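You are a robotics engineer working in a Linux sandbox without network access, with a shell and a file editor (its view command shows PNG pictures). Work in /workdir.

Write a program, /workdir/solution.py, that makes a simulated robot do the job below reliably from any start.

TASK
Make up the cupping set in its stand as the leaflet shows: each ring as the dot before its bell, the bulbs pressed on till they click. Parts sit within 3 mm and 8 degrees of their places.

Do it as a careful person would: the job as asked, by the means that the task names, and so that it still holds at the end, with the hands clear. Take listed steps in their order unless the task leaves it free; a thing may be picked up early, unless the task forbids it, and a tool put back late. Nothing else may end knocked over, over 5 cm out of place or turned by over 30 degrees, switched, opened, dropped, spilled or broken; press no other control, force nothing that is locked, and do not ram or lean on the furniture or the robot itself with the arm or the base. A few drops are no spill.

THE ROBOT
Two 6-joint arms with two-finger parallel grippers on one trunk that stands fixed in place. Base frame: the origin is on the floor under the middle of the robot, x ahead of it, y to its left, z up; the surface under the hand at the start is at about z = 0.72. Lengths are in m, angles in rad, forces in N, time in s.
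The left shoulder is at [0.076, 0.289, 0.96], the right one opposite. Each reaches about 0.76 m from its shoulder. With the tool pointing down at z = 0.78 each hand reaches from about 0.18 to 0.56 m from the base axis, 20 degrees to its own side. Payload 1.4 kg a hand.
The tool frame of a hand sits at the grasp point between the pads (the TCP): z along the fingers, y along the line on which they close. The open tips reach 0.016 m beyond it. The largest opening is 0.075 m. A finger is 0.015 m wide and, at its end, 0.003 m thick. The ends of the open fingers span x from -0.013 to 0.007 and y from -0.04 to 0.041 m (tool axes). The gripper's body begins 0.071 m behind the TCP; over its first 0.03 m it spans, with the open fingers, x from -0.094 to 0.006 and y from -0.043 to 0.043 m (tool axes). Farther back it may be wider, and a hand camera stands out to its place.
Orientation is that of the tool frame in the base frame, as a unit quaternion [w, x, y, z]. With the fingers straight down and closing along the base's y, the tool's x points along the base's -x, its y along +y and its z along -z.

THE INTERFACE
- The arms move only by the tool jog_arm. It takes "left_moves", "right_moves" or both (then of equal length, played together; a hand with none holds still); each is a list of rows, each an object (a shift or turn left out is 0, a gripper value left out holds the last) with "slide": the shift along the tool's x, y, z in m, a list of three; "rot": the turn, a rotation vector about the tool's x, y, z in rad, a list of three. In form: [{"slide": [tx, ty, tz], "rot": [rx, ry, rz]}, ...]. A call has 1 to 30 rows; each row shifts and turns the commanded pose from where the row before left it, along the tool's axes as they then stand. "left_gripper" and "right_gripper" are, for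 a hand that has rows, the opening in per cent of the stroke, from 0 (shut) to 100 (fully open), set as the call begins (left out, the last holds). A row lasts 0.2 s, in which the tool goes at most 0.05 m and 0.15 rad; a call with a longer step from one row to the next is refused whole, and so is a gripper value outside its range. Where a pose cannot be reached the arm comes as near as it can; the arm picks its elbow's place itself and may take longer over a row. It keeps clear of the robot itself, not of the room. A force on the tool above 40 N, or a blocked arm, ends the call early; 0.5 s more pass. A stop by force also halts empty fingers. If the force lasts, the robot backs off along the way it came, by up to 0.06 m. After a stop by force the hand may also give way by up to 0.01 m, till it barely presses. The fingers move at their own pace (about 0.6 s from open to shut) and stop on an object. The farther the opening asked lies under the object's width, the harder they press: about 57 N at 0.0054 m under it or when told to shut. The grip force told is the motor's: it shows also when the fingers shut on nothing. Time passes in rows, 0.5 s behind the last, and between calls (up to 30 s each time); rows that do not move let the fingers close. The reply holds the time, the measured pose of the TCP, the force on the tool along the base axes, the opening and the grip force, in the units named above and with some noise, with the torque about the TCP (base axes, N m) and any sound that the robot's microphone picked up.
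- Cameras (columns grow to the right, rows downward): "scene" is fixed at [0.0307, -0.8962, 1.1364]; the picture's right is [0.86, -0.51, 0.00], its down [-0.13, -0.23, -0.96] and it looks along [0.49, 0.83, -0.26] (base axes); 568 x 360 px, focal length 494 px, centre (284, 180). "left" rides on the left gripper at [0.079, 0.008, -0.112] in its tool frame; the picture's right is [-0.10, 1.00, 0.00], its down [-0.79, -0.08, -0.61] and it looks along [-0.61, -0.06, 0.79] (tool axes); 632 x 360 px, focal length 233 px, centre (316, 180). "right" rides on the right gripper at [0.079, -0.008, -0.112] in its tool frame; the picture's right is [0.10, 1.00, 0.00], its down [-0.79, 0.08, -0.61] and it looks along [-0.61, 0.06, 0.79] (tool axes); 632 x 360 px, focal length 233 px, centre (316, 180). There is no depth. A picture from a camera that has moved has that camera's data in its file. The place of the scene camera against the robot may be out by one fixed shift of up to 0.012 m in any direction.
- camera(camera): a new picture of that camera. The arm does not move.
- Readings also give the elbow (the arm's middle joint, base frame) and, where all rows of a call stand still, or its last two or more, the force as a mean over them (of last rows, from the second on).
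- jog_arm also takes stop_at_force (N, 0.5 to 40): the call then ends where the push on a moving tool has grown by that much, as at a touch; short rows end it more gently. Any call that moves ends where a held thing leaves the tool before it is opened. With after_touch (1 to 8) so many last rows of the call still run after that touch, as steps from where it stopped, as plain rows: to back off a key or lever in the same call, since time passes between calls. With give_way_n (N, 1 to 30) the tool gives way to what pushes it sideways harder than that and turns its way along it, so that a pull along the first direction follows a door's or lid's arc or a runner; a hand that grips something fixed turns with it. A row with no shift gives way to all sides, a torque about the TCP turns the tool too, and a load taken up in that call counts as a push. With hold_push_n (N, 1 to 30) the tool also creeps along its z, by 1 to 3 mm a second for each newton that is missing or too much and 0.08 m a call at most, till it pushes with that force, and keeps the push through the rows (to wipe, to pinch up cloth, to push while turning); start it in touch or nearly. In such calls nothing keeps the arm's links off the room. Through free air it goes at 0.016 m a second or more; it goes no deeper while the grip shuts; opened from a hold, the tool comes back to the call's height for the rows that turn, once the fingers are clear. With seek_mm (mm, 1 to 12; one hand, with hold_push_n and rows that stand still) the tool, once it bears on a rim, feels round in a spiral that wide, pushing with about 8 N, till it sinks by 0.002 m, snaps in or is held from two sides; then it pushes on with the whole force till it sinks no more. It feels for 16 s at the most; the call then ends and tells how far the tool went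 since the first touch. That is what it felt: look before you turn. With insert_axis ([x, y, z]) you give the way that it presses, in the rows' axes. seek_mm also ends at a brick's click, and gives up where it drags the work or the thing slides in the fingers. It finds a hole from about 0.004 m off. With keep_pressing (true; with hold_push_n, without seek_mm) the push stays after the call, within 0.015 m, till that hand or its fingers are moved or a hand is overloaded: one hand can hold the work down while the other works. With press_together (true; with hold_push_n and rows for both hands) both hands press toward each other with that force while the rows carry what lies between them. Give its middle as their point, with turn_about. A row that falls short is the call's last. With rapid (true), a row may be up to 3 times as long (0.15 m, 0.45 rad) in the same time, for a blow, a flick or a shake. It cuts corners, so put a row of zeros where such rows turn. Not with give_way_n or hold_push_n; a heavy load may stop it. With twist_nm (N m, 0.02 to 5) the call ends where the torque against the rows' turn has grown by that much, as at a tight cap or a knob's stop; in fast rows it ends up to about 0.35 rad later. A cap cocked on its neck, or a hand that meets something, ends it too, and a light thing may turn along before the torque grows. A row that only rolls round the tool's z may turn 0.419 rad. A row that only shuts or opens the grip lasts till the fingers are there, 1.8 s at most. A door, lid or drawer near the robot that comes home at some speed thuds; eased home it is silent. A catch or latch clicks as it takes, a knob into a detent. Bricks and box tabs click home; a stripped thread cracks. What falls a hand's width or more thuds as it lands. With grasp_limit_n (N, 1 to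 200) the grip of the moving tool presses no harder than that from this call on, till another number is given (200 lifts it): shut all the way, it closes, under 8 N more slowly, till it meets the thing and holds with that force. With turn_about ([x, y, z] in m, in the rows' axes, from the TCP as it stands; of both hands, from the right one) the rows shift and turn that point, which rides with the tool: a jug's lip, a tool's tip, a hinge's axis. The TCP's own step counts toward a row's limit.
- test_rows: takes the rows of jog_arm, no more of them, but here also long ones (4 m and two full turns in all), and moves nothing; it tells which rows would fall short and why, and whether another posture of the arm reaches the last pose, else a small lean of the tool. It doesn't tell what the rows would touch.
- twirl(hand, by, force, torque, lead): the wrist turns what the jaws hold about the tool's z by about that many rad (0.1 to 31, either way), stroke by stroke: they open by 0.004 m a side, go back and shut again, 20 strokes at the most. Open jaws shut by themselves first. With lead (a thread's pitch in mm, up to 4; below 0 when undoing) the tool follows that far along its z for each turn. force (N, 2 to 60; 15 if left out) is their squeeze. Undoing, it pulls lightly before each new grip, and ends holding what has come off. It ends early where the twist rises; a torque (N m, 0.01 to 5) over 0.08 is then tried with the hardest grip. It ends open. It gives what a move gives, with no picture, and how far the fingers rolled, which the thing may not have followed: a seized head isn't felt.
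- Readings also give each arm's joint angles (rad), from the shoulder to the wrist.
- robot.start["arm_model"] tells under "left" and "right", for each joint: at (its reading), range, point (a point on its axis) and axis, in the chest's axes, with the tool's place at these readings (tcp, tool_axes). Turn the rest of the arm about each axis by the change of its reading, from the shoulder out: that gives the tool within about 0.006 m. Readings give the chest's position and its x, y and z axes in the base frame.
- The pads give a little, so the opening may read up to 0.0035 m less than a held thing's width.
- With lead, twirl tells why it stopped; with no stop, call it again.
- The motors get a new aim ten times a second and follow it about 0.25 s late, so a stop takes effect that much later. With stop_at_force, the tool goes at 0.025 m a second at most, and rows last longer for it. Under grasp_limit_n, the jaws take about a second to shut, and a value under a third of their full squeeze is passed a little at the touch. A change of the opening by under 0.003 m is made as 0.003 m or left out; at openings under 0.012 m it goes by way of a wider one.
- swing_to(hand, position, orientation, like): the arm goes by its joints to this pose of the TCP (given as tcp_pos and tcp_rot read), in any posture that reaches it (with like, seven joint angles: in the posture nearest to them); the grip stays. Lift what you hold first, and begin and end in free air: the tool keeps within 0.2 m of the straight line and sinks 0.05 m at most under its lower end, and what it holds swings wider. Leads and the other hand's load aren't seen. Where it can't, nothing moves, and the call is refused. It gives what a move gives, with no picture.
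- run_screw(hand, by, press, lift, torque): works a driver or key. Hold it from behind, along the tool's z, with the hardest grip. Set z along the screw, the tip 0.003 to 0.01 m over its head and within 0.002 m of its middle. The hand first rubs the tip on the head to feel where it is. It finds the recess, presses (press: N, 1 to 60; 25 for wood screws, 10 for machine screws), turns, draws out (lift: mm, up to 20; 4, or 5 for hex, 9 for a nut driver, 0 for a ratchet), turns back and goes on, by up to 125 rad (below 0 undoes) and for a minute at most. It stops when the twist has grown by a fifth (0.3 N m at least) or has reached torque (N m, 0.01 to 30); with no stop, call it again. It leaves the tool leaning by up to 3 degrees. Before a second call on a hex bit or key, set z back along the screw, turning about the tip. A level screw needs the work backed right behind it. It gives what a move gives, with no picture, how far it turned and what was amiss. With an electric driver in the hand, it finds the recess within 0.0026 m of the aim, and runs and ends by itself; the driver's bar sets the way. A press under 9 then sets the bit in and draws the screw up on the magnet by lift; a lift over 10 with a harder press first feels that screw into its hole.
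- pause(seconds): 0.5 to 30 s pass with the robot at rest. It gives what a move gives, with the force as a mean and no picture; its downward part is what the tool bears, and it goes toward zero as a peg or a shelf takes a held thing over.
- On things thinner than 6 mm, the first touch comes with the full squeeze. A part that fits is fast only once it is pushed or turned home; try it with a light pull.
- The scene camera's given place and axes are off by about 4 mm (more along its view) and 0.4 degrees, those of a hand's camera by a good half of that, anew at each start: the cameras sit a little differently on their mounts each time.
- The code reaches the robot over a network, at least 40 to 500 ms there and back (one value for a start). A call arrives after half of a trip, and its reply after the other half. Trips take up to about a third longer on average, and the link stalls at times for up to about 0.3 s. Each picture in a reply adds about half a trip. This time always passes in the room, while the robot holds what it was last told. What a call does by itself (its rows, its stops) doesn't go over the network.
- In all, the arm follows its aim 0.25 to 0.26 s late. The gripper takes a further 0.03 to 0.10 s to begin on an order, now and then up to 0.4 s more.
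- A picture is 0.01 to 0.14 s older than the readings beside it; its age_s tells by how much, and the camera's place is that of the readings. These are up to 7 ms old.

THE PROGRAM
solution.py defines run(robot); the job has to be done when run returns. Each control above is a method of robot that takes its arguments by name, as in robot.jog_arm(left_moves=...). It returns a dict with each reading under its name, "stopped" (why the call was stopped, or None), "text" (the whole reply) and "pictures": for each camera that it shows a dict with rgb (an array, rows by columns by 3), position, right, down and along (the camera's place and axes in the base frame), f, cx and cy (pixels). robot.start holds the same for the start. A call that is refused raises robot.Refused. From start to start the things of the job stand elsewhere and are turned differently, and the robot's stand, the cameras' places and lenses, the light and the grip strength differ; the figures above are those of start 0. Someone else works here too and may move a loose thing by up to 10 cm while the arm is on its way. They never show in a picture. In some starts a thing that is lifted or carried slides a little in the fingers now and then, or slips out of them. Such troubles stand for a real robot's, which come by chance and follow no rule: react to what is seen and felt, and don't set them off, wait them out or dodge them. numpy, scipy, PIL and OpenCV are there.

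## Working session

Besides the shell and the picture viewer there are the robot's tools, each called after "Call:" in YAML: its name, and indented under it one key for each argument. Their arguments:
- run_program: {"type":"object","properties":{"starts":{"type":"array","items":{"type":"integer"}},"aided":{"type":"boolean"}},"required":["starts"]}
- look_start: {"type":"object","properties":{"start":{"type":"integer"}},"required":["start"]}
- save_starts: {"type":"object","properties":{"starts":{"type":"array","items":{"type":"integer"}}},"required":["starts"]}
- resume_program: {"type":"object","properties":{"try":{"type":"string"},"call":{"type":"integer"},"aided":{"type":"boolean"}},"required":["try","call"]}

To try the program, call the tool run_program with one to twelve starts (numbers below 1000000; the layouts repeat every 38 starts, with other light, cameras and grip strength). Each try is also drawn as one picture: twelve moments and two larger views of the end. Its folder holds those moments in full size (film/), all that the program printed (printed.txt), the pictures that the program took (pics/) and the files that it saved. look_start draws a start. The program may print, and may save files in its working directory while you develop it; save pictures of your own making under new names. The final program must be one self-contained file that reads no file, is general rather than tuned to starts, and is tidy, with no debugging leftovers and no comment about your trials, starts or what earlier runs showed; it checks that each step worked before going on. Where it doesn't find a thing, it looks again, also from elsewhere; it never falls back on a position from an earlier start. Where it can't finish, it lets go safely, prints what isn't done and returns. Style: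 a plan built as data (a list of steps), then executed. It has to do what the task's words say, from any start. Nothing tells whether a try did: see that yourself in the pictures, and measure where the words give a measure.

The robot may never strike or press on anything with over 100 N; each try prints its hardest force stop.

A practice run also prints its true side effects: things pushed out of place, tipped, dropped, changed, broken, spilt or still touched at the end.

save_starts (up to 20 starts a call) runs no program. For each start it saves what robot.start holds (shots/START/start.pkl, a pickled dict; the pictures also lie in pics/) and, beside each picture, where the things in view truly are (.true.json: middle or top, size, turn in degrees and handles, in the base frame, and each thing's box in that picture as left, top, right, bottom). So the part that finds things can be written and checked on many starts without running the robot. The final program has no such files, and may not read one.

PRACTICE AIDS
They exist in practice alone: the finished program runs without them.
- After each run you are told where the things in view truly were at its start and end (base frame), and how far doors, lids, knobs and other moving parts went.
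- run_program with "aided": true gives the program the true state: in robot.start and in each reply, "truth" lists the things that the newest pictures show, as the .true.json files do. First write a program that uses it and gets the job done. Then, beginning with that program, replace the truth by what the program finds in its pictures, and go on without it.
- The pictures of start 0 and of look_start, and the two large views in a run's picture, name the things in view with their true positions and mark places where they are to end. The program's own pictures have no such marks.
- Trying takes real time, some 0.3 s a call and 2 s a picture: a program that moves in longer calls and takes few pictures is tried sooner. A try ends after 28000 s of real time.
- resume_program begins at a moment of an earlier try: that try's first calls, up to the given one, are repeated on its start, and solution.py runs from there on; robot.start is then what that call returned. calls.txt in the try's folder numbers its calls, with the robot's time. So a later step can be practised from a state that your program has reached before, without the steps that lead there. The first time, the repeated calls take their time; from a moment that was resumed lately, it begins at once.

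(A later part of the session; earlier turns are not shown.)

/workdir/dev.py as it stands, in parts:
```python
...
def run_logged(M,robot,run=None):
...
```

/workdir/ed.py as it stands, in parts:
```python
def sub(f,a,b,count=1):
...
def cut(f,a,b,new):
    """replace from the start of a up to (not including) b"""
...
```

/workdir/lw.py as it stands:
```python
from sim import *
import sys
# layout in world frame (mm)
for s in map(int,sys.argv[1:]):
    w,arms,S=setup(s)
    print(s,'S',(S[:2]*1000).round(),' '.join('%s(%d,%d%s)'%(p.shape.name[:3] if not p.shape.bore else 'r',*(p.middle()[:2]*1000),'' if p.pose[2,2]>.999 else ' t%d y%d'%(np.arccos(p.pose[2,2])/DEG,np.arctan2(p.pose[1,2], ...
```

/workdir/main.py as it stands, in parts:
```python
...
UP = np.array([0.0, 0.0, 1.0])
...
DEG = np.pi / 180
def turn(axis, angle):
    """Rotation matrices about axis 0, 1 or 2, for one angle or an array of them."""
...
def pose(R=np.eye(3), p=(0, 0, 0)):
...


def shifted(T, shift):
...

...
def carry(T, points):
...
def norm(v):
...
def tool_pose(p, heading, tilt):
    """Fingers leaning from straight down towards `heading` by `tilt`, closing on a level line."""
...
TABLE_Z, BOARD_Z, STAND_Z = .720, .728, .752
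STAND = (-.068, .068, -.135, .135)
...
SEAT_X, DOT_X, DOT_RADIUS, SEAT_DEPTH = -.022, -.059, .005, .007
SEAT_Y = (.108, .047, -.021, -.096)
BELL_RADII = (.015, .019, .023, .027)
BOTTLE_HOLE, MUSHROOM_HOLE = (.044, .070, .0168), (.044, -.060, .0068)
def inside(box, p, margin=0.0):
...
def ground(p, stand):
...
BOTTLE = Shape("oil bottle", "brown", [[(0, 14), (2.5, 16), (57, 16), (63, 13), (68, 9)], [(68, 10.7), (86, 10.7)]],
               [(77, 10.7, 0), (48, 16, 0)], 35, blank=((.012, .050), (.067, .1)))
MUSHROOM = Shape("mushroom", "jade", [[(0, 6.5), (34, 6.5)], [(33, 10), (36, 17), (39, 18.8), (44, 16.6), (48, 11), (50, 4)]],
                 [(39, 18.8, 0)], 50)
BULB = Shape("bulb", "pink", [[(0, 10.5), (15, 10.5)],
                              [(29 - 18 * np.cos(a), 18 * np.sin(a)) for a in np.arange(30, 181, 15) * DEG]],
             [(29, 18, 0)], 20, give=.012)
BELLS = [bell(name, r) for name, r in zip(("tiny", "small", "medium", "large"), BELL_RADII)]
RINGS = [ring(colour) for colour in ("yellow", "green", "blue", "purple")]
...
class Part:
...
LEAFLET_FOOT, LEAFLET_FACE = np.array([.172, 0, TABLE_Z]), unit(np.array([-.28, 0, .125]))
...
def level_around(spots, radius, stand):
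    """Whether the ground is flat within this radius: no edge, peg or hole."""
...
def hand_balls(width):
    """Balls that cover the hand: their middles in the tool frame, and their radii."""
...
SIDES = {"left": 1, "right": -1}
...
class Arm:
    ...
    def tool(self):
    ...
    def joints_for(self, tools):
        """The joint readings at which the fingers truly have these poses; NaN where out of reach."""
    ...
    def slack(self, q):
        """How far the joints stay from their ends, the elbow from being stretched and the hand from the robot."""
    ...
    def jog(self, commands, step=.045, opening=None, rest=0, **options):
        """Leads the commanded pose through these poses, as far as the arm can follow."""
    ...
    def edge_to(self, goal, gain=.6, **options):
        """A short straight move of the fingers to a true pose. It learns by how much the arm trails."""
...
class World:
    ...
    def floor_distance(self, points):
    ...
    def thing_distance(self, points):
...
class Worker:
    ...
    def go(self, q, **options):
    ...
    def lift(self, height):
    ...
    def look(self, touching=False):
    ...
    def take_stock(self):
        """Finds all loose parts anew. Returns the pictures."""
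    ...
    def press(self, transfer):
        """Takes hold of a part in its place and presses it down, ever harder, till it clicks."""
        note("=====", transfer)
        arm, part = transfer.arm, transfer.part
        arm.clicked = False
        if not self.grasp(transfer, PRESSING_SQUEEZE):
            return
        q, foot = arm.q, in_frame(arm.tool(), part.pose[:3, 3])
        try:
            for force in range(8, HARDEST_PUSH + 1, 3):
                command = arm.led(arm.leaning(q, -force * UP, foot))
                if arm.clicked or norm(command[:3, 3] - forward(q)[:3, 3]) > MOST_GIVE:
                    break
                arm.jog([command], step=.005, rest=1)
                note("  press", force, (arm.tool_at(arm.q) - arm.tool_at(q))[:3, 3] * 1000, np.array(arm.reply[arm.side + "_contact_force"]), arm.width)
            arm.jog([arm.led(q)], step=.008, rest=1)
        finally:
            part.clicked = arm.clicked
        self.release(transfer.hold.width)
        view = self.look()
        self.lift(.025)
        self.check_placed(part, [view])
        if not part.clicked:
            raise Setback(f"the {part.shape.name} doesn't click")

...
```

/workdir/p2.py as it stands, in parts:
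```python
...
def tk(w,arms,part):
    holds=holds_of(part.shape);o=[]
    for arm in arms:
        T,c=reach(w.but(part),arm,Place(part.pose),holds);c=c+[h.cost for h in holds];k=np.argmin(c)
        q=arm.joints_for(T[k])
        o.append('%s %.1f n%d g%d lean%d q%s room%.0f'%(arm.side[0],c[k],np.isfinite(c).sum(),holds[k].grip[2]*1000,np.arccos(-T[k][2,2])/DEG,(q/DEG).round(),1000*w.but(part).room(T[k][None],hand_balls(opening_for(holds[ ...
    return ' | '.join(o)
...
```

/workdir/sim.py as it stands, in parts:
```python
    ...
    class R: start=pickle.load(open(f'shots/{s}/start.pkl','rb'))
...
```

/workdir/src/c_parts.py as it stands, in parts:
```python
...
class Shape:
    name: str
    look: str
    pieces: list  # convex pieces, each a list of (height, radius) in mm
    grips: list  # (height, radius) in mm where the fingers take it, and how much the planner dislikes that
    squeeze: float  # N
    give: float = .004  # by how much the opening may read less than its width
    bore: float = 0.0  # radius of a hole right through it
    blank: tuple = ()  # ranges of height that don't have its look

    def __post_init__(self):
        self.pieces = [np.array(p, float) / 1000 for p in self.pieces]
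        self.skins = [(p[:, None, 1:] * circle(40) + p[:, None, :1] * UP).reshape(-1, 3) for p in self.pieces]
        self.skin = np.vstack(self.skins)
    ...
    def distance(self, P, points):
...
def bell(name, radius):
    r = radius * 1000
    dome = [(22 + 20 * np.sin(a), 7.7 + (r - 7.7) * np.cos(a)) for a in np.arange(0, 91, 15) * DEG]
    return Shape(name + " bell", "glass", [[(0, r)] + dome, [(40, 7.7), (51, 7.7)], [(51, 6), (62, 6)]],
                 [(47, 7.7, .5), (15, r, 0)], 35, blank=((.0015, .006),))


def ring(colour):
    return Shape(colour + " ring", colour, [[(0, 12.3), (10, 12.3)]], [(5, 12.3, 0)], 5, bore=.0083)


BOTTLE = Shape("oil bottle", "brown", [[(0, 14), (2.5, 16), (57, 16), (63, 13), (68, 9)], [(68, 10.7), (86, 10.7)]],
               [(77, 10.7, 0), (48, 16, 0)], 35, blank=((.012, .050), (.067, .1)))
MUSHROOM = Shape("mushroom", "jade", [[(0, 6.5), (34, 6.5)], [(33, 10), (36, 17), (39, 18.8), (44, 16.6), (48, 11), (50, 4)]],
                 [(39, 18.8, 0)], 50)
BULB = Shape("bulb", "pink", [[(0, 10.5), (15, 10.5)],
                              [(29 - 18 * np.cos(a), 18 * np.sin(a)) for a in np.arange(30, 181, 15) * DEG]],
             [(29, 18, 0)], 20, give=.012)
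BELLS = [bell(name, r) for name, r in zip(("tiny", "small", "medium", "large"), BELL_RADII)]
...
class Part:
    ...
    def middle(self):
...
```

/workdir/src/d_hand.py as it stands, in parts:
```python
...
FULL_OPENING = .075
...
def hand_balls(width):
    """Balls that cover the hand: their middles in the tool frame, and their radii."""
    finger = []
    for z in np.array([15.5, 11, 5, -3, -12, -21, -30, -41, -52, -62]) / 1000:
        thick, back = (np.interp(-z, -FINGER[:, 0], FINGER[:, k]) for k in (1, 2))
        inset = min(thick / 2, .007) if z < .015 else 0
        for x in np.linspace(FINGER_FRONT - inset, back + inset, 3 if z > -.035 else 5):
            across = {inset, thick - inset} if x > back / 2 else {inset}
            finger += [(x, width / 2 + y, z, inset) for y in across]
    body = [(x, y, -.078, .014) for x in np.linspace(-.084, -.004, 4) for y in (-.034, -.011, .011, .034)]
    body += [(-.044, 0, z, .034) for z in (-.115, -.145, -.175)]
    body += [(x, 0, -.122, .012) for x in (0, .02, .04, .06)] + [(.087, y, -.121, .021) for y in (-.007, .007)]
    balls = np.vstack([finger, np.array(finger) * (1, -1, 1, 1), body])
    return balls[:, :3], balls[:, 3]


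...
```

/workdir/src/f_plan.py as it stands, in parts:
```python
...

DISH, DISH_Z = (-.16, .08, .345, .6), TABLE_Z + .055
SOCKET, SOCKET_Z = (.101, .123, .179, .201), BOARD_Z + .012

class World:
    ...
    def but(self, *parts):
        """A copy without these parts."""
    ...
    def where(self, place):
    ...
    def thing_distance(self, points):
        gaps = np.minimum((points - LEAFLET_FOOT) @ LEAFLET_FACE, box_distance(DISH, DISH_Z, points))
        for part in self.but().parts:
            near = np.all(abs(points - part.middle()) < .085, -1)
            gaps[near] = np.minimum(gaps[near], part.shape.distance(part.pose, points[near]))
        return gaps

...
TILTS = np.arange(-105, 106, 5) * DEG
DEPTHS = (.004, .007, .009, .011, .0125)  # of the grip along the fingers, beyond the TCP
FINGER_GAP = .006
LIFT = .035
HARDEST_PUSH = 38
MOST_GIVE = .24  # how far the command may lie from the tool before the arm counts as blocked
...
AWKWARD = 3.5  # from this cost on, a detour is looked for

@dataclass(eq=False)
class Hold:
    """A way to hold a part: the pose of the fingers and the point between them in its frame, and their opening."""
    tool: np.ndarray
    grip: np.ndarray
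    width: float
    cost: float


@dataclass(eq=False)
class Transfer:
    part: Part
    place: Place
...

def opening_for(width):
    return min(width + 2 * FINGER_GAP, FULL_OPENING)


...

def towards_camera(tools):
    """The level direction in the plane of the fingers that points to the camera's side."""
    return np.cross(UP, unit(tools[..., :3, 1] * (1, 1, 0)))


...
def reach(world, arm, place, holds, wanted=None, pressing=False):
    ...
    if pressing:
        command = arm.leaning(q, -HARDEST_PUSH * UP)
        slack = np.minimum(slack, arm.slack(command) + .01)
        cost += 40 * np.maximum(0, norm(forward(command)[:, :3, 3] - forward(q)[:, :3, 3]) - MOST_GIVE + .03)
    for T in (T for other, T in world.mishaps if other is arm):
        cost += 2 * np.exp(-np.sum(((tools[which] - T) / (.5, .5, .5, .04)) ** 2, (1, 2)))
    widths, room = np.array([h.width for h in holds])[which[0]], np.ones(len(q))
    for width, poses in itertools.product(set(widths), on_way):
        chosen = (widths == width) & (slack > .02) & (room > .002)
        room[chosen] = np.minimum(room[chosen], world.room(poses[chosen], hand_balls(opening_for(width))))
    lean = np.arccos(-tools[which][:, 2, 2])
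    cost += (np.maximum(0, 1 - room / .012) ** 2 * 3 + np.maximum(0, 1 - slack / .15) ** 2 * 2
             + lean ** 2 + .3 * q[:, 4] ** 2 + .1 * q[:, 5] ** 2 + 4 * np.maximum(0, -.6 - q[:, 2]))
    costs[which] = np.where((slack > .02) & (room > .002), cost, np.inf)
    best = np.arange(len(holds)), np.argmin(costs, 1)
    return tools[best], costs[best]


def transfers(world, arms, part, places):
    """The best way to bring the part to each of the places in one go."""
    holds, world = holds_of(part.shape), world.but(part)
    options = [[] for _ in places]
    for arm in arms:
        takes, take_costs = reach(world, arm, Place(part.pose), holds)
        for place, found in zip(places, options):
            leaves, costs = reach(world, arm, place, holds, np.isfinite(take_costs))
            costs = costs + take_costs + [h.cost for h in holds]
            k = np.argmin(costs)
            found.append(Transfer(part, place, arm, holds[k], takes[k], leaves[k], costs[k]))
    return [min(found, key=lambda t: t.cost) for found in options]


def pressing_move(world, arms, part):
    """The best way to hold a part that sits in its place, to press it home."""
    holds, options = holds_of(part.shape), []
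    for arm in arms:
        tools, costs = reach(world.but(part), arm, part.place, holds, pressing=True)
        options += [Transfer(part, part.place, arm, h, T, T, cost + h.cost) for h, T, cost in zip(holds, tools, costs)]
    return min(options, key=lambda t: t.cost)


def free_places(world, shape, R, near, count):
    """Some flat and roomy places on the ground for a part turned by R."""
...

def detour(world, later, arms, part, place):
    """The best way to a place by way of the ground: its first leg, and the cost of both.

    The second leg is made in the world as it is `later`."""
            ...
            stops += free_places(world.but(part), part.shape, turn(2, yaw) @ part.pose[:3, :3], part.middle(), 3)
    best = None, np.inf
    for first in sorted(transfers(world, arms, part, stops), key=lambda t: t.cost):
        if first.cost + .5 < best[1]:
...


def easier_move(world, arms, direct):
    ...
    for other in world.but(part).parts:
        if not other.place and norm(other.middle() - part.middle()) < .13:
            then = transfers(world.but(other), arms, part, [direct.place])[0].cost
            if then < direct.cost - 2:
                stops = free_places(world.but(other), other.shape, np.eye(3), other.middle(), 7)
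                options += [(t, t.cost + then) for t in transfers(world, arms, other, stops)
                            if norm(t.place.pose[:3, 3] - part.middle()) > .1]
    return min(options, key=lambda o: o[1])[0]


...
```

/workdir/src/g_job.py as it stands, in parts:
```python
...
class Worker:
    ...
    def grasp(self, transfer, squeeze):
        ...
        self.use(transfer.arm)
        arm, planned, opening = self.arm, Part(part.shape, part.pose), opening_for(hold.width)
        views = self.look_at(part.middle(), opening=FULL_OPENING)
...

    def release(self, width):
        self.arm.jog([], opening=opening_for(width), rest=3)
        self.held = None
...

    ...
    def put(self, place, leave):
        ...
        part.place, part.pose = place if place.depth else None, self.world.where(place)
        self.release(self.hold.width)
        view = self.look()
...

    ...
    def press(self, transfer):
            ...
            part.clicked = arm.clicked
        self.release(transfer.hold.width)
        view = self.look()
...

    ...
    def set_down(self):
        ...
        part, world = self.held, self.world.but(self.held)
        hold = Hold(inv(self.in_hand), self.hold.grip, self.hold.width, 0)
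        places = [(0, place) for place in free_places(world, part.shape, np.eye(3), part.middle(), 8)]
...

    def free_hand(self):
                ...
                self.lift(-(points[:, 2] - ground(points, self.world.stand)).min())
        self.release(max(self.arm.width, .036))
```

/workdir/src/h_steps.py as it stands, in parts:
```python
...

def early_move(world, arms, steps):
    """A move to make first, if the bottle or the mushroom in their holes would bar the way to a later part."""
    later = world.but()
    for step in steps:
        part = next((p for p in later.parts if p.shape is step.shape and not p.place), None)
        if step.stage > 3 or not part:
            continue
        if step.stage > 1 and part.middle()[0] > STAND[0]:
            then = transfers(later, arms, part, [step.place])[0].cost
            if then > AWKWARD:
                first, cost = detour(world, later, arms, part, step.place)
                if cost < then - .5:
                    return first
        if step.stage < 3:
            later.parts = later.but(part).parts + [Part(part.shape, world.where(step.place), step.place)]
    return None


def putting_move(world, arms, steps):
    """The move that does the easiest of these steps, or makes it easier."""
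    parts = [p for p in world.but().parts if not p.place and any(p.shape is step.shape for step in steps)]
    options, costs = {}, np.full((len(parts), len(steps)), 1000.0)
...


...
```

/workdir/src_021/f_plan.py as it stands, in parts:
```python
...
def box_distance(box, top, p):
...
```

View /workdir/tmp/a.png

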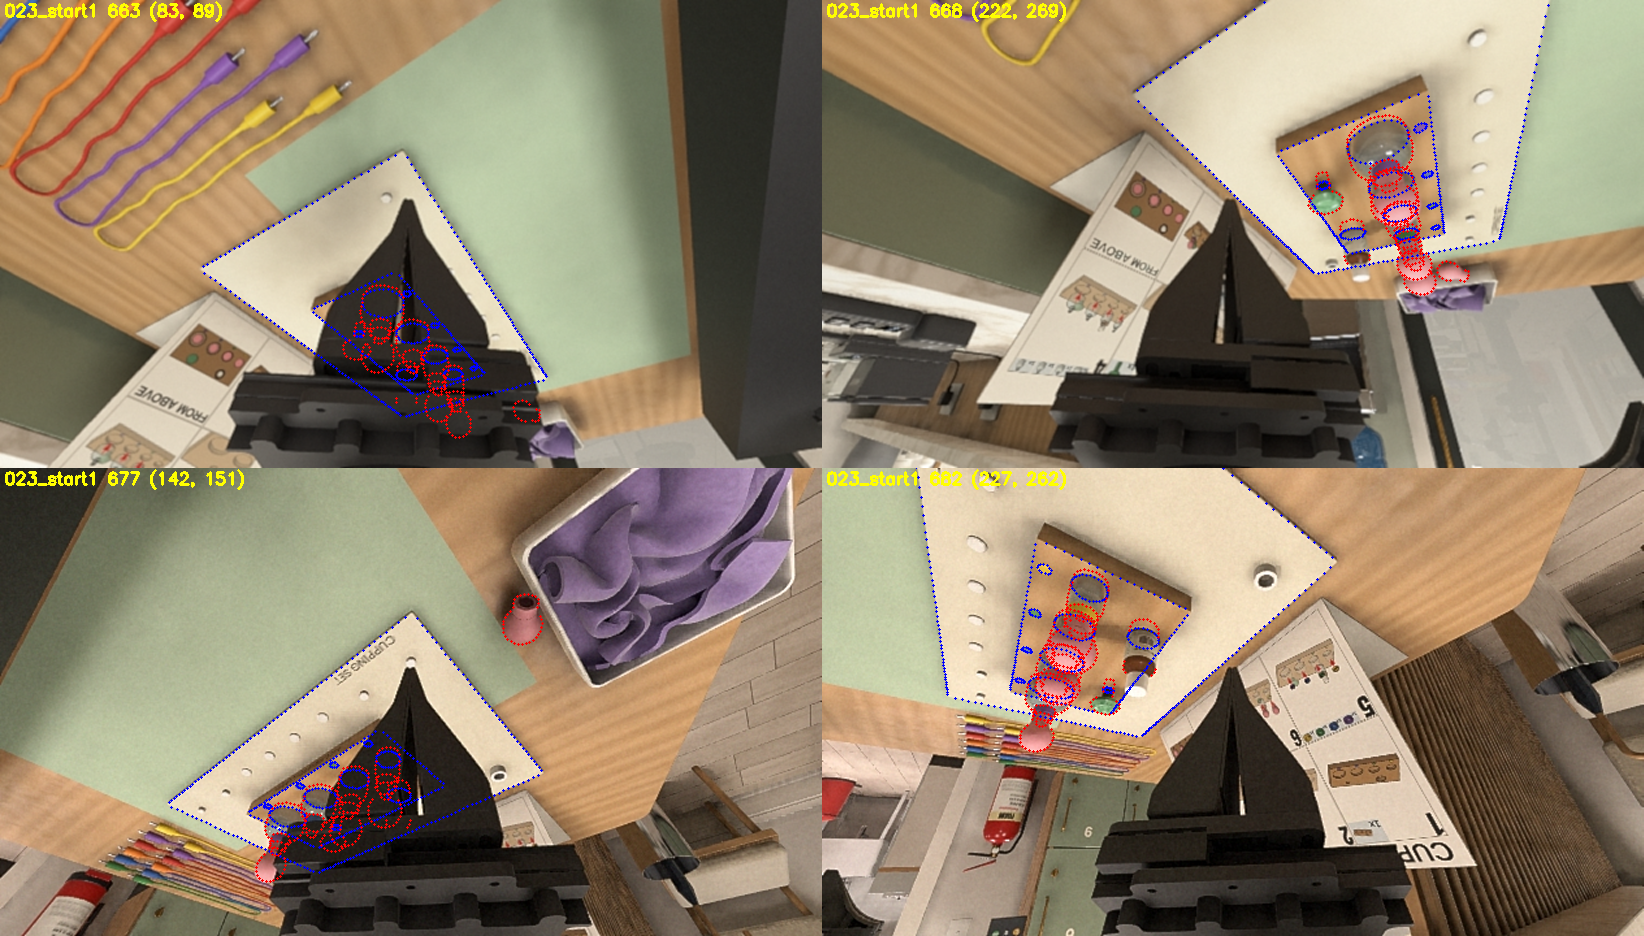

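```bash
cd /workdir
cat e22.py | head -20; cat > e24.py <<'E'
import main as M
from main import *
def run(R):
    W=Worker(R);W.world.parts=[Part(shape) for shape in [BOTTLE, MUSHROOM] + BELLS + RINGS + [BULB] * 4]
    W.take_stock();w=W.world;arm=W.arm
    cam=np.array([.0873,.008*SIDES[arm.side],-.1227])
    for tilt in (55,65,80,95):
        best=None
        for x,y,h in itertools.product(np.arange(-.2,.06,.01),np.arange(-.23,.231,.01),np.arange(-60,61,10)*DEG):
            spot=np.array([x,y,0.]);spot[2]=ground(spot,w.stand)
            on=inside(STAND,spot,-.02) and min(norm(spot[:2]-c)-r for c,r in [((SEAT_X,yy),rr) for yy,rr in zip(SEAT_Y,BELL_RADII)]+[(BOTTLE_HOLE[:2],.017)])>.008
            if not (on or tilt>60 and level_around(spot,.025,w.stand)): continue
            T=tool_pose((0,0,0),h,tilt*DEG);T=shifted(T,spot+.008*UP-T[:3,:3]@cam)
            q=arm.joints_for(T)
            if not arm.slack(q)>.08 or not arm.slack(arm.joints_for(shifted(T,UP*.05)))>.05: continue
            p,r=hand_balls(0.);pts=carry(T,p)
            room=min((w.thing_distance(pts)-r).min(),(w.floor_distance(pts)-r)[p[:,0]<.03].min()+.01)
            if best is None or room>best[0]: best=room,T,spot
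        if best is None or best[0]<.004: R.say('none',tilt,best);continue
        room,T,spot=best;R.say('TILT',tilt,room,spot*1000)
        W.go(arm.joints_for(shifted(T,UP*.05)),opening=0);W.look()
        for hgt in (.035,.028): arm.edge_to(shifted(T,UP*hgt),step=.006)
        for hgt in np.arange(.024,-.021,-.004):
            arm.edge_to(shifted(T,UP*hgt),0,step=.002,rest=2);W.look(touching=True)
            X=arm.tool();R.say('  aim %.0f'%(hgt*1000+8),'cam centre over ground',(carry(X,cam[None])[0]-spot)*1000,'tilt %.1f'%(np.arccos(-X[2,2])/DEG),np.array(arm.reply[arm.side+'_contact_force']))
        W.lift(.07)
E
cat > solution.py <<'E'
import sys; sys.path.insert(0,'/workdir')
import main,dev,e24
def run(robot): dev.run_logged(main,robot,e24.run)
E
```

```text
from main import *
import pickle
def run(robot):
    W=Worker(robot);rng=np.random.default_rng(0);out=[]
    for arm in W.arms:
        s=SIDES[arm.side];n=0
        while n<450:
            p=np.array([rng.uniform(.12,.36),rng.uniform(-.15,.42)*s,rng.uniform(.73,.92)])-arm.home[:3,3]
            T=tool_pose(p,np.arctan2(p[1],p[0])+rng.normal()*.9,rng.uniform(-40,65)*DEG)@pose(turn(2,rng.normal()*.3))
            q=backward(T)
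            if not arm.slack(q)>.03: continue
            n+=1
            path=forward(np.linspace(arm.q,q,9));path[0]=arm.command
            rows=[to_twist(inv(a)@b) for a,b in zip(path,path[1:])]
            try: text=robot.test_rows(**{arm.side+'_moves':[{'slide':m[:3].tolist(),'rot':m[3:].tolist()} for m in rows]})['text']
            except robot.Refused as e: text='REFUSED '+str(e)
            out.append((arm.side,q,text))
    pickle.dump(out,open('body.pkl','wb'))
```

Call:
run_program:
  starts: [0]
  aided: true

```text
start 0: the program ran to its end; ended at 244 s after 148 calls; force stops 0; side effects: none; picture: runs/024_start0/film.png
truly, at the start (base frame, m): tiny cupping bell middle [0.49, 0.116, 0.759], turned -70.0 degrees; size ring middle [0.355, 0.016, 0.731], turned 131.0 degrees; small cupping bell middle [0.547, 0.14, 0.759], turned -90.0 degrees; size ring middle [0.311, -0.097, 0.725], turned 90.0 degrees; medium cupping bell middle [0.555, -0.26, 0.759], turned -90.0 degrees; size ring middle [0.296, -0.037, 0.725], turned 108.0 degrees; large cupping bell middle [0.478, -0.26, 0.759], turned -90.0 degrees; size ring middle [0.295, -0.159, 0.725], turned 162.0 degrees; glide oil bottle middle [0.613, -0.173, 0.771], turned -79.0 degrees; jade mushroom middle [0.623, 0.072, 0.753], turned -147.0 degrees; suction bulb middle [0.406, 0.238, 0.736], turned -102.0 degrees; suction bulb middle [0.37, 0.091, 0.744], turned 2.0 degrees; suction bulb middle [0.417, -0.241, 0.744], turned 77.0 degrees; suction bulb middle [0.411, -0.343, 0.736], turned -145.0 degrees; cupping stand middle [0.51, -0.06, 0.74], turned -90.0 degrees; parts board middle [0.515, -0.06, 0.73], turned -90.0 degrees
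truly, at the end (base frame, m): tiny cupping bell middle [0.49, 0.116, 0.759], turned -70.0 degrees; size ring middle [0.355, 0.016, 0.731], turned 132.0 degrees; small cupping bell middle [0.547, 0.14, 0.759], turned -90.0 degrees; size ring middle [0.311, -0.097, 0.725], turned 90.0 degrees; medium cupping bell middle [0.555, -0.26, 0.759], turned -90.0 degrees; size ring middle [0.296, -0.037, 0.725], turned 108.0 degrees; large cupping bell middle [0.478, -0.26, 0.759], turned -90.0 degrees; size ring middle [0.295, -0.159, 0.725], turned 162.0 degrees; glide oil bottle middle [0.613, -0.173, 0.771], turned -79.0 degrees; jade mushroom middle [0.623, 0.072, 0.753], turned -147.0 degrees; suction bulb middle [0.406, 0.238, 0.736], turned -102.0 degrees; suction bulb middle [0.371, 0.098, 0.744], turned 52.0 degrees; suction bulb middle [0.424, -0.241, 0.744], turned 27.0 degrees; suction bulb middle [0.411, -0.343, 0.736], turned -145.0 degrees; cupping stand middle [0.51, -0.06, 0.74], turned -90.0 degrees; parts board middle [0.515, -0.06, 0.73], turned -90.0 degrees
```

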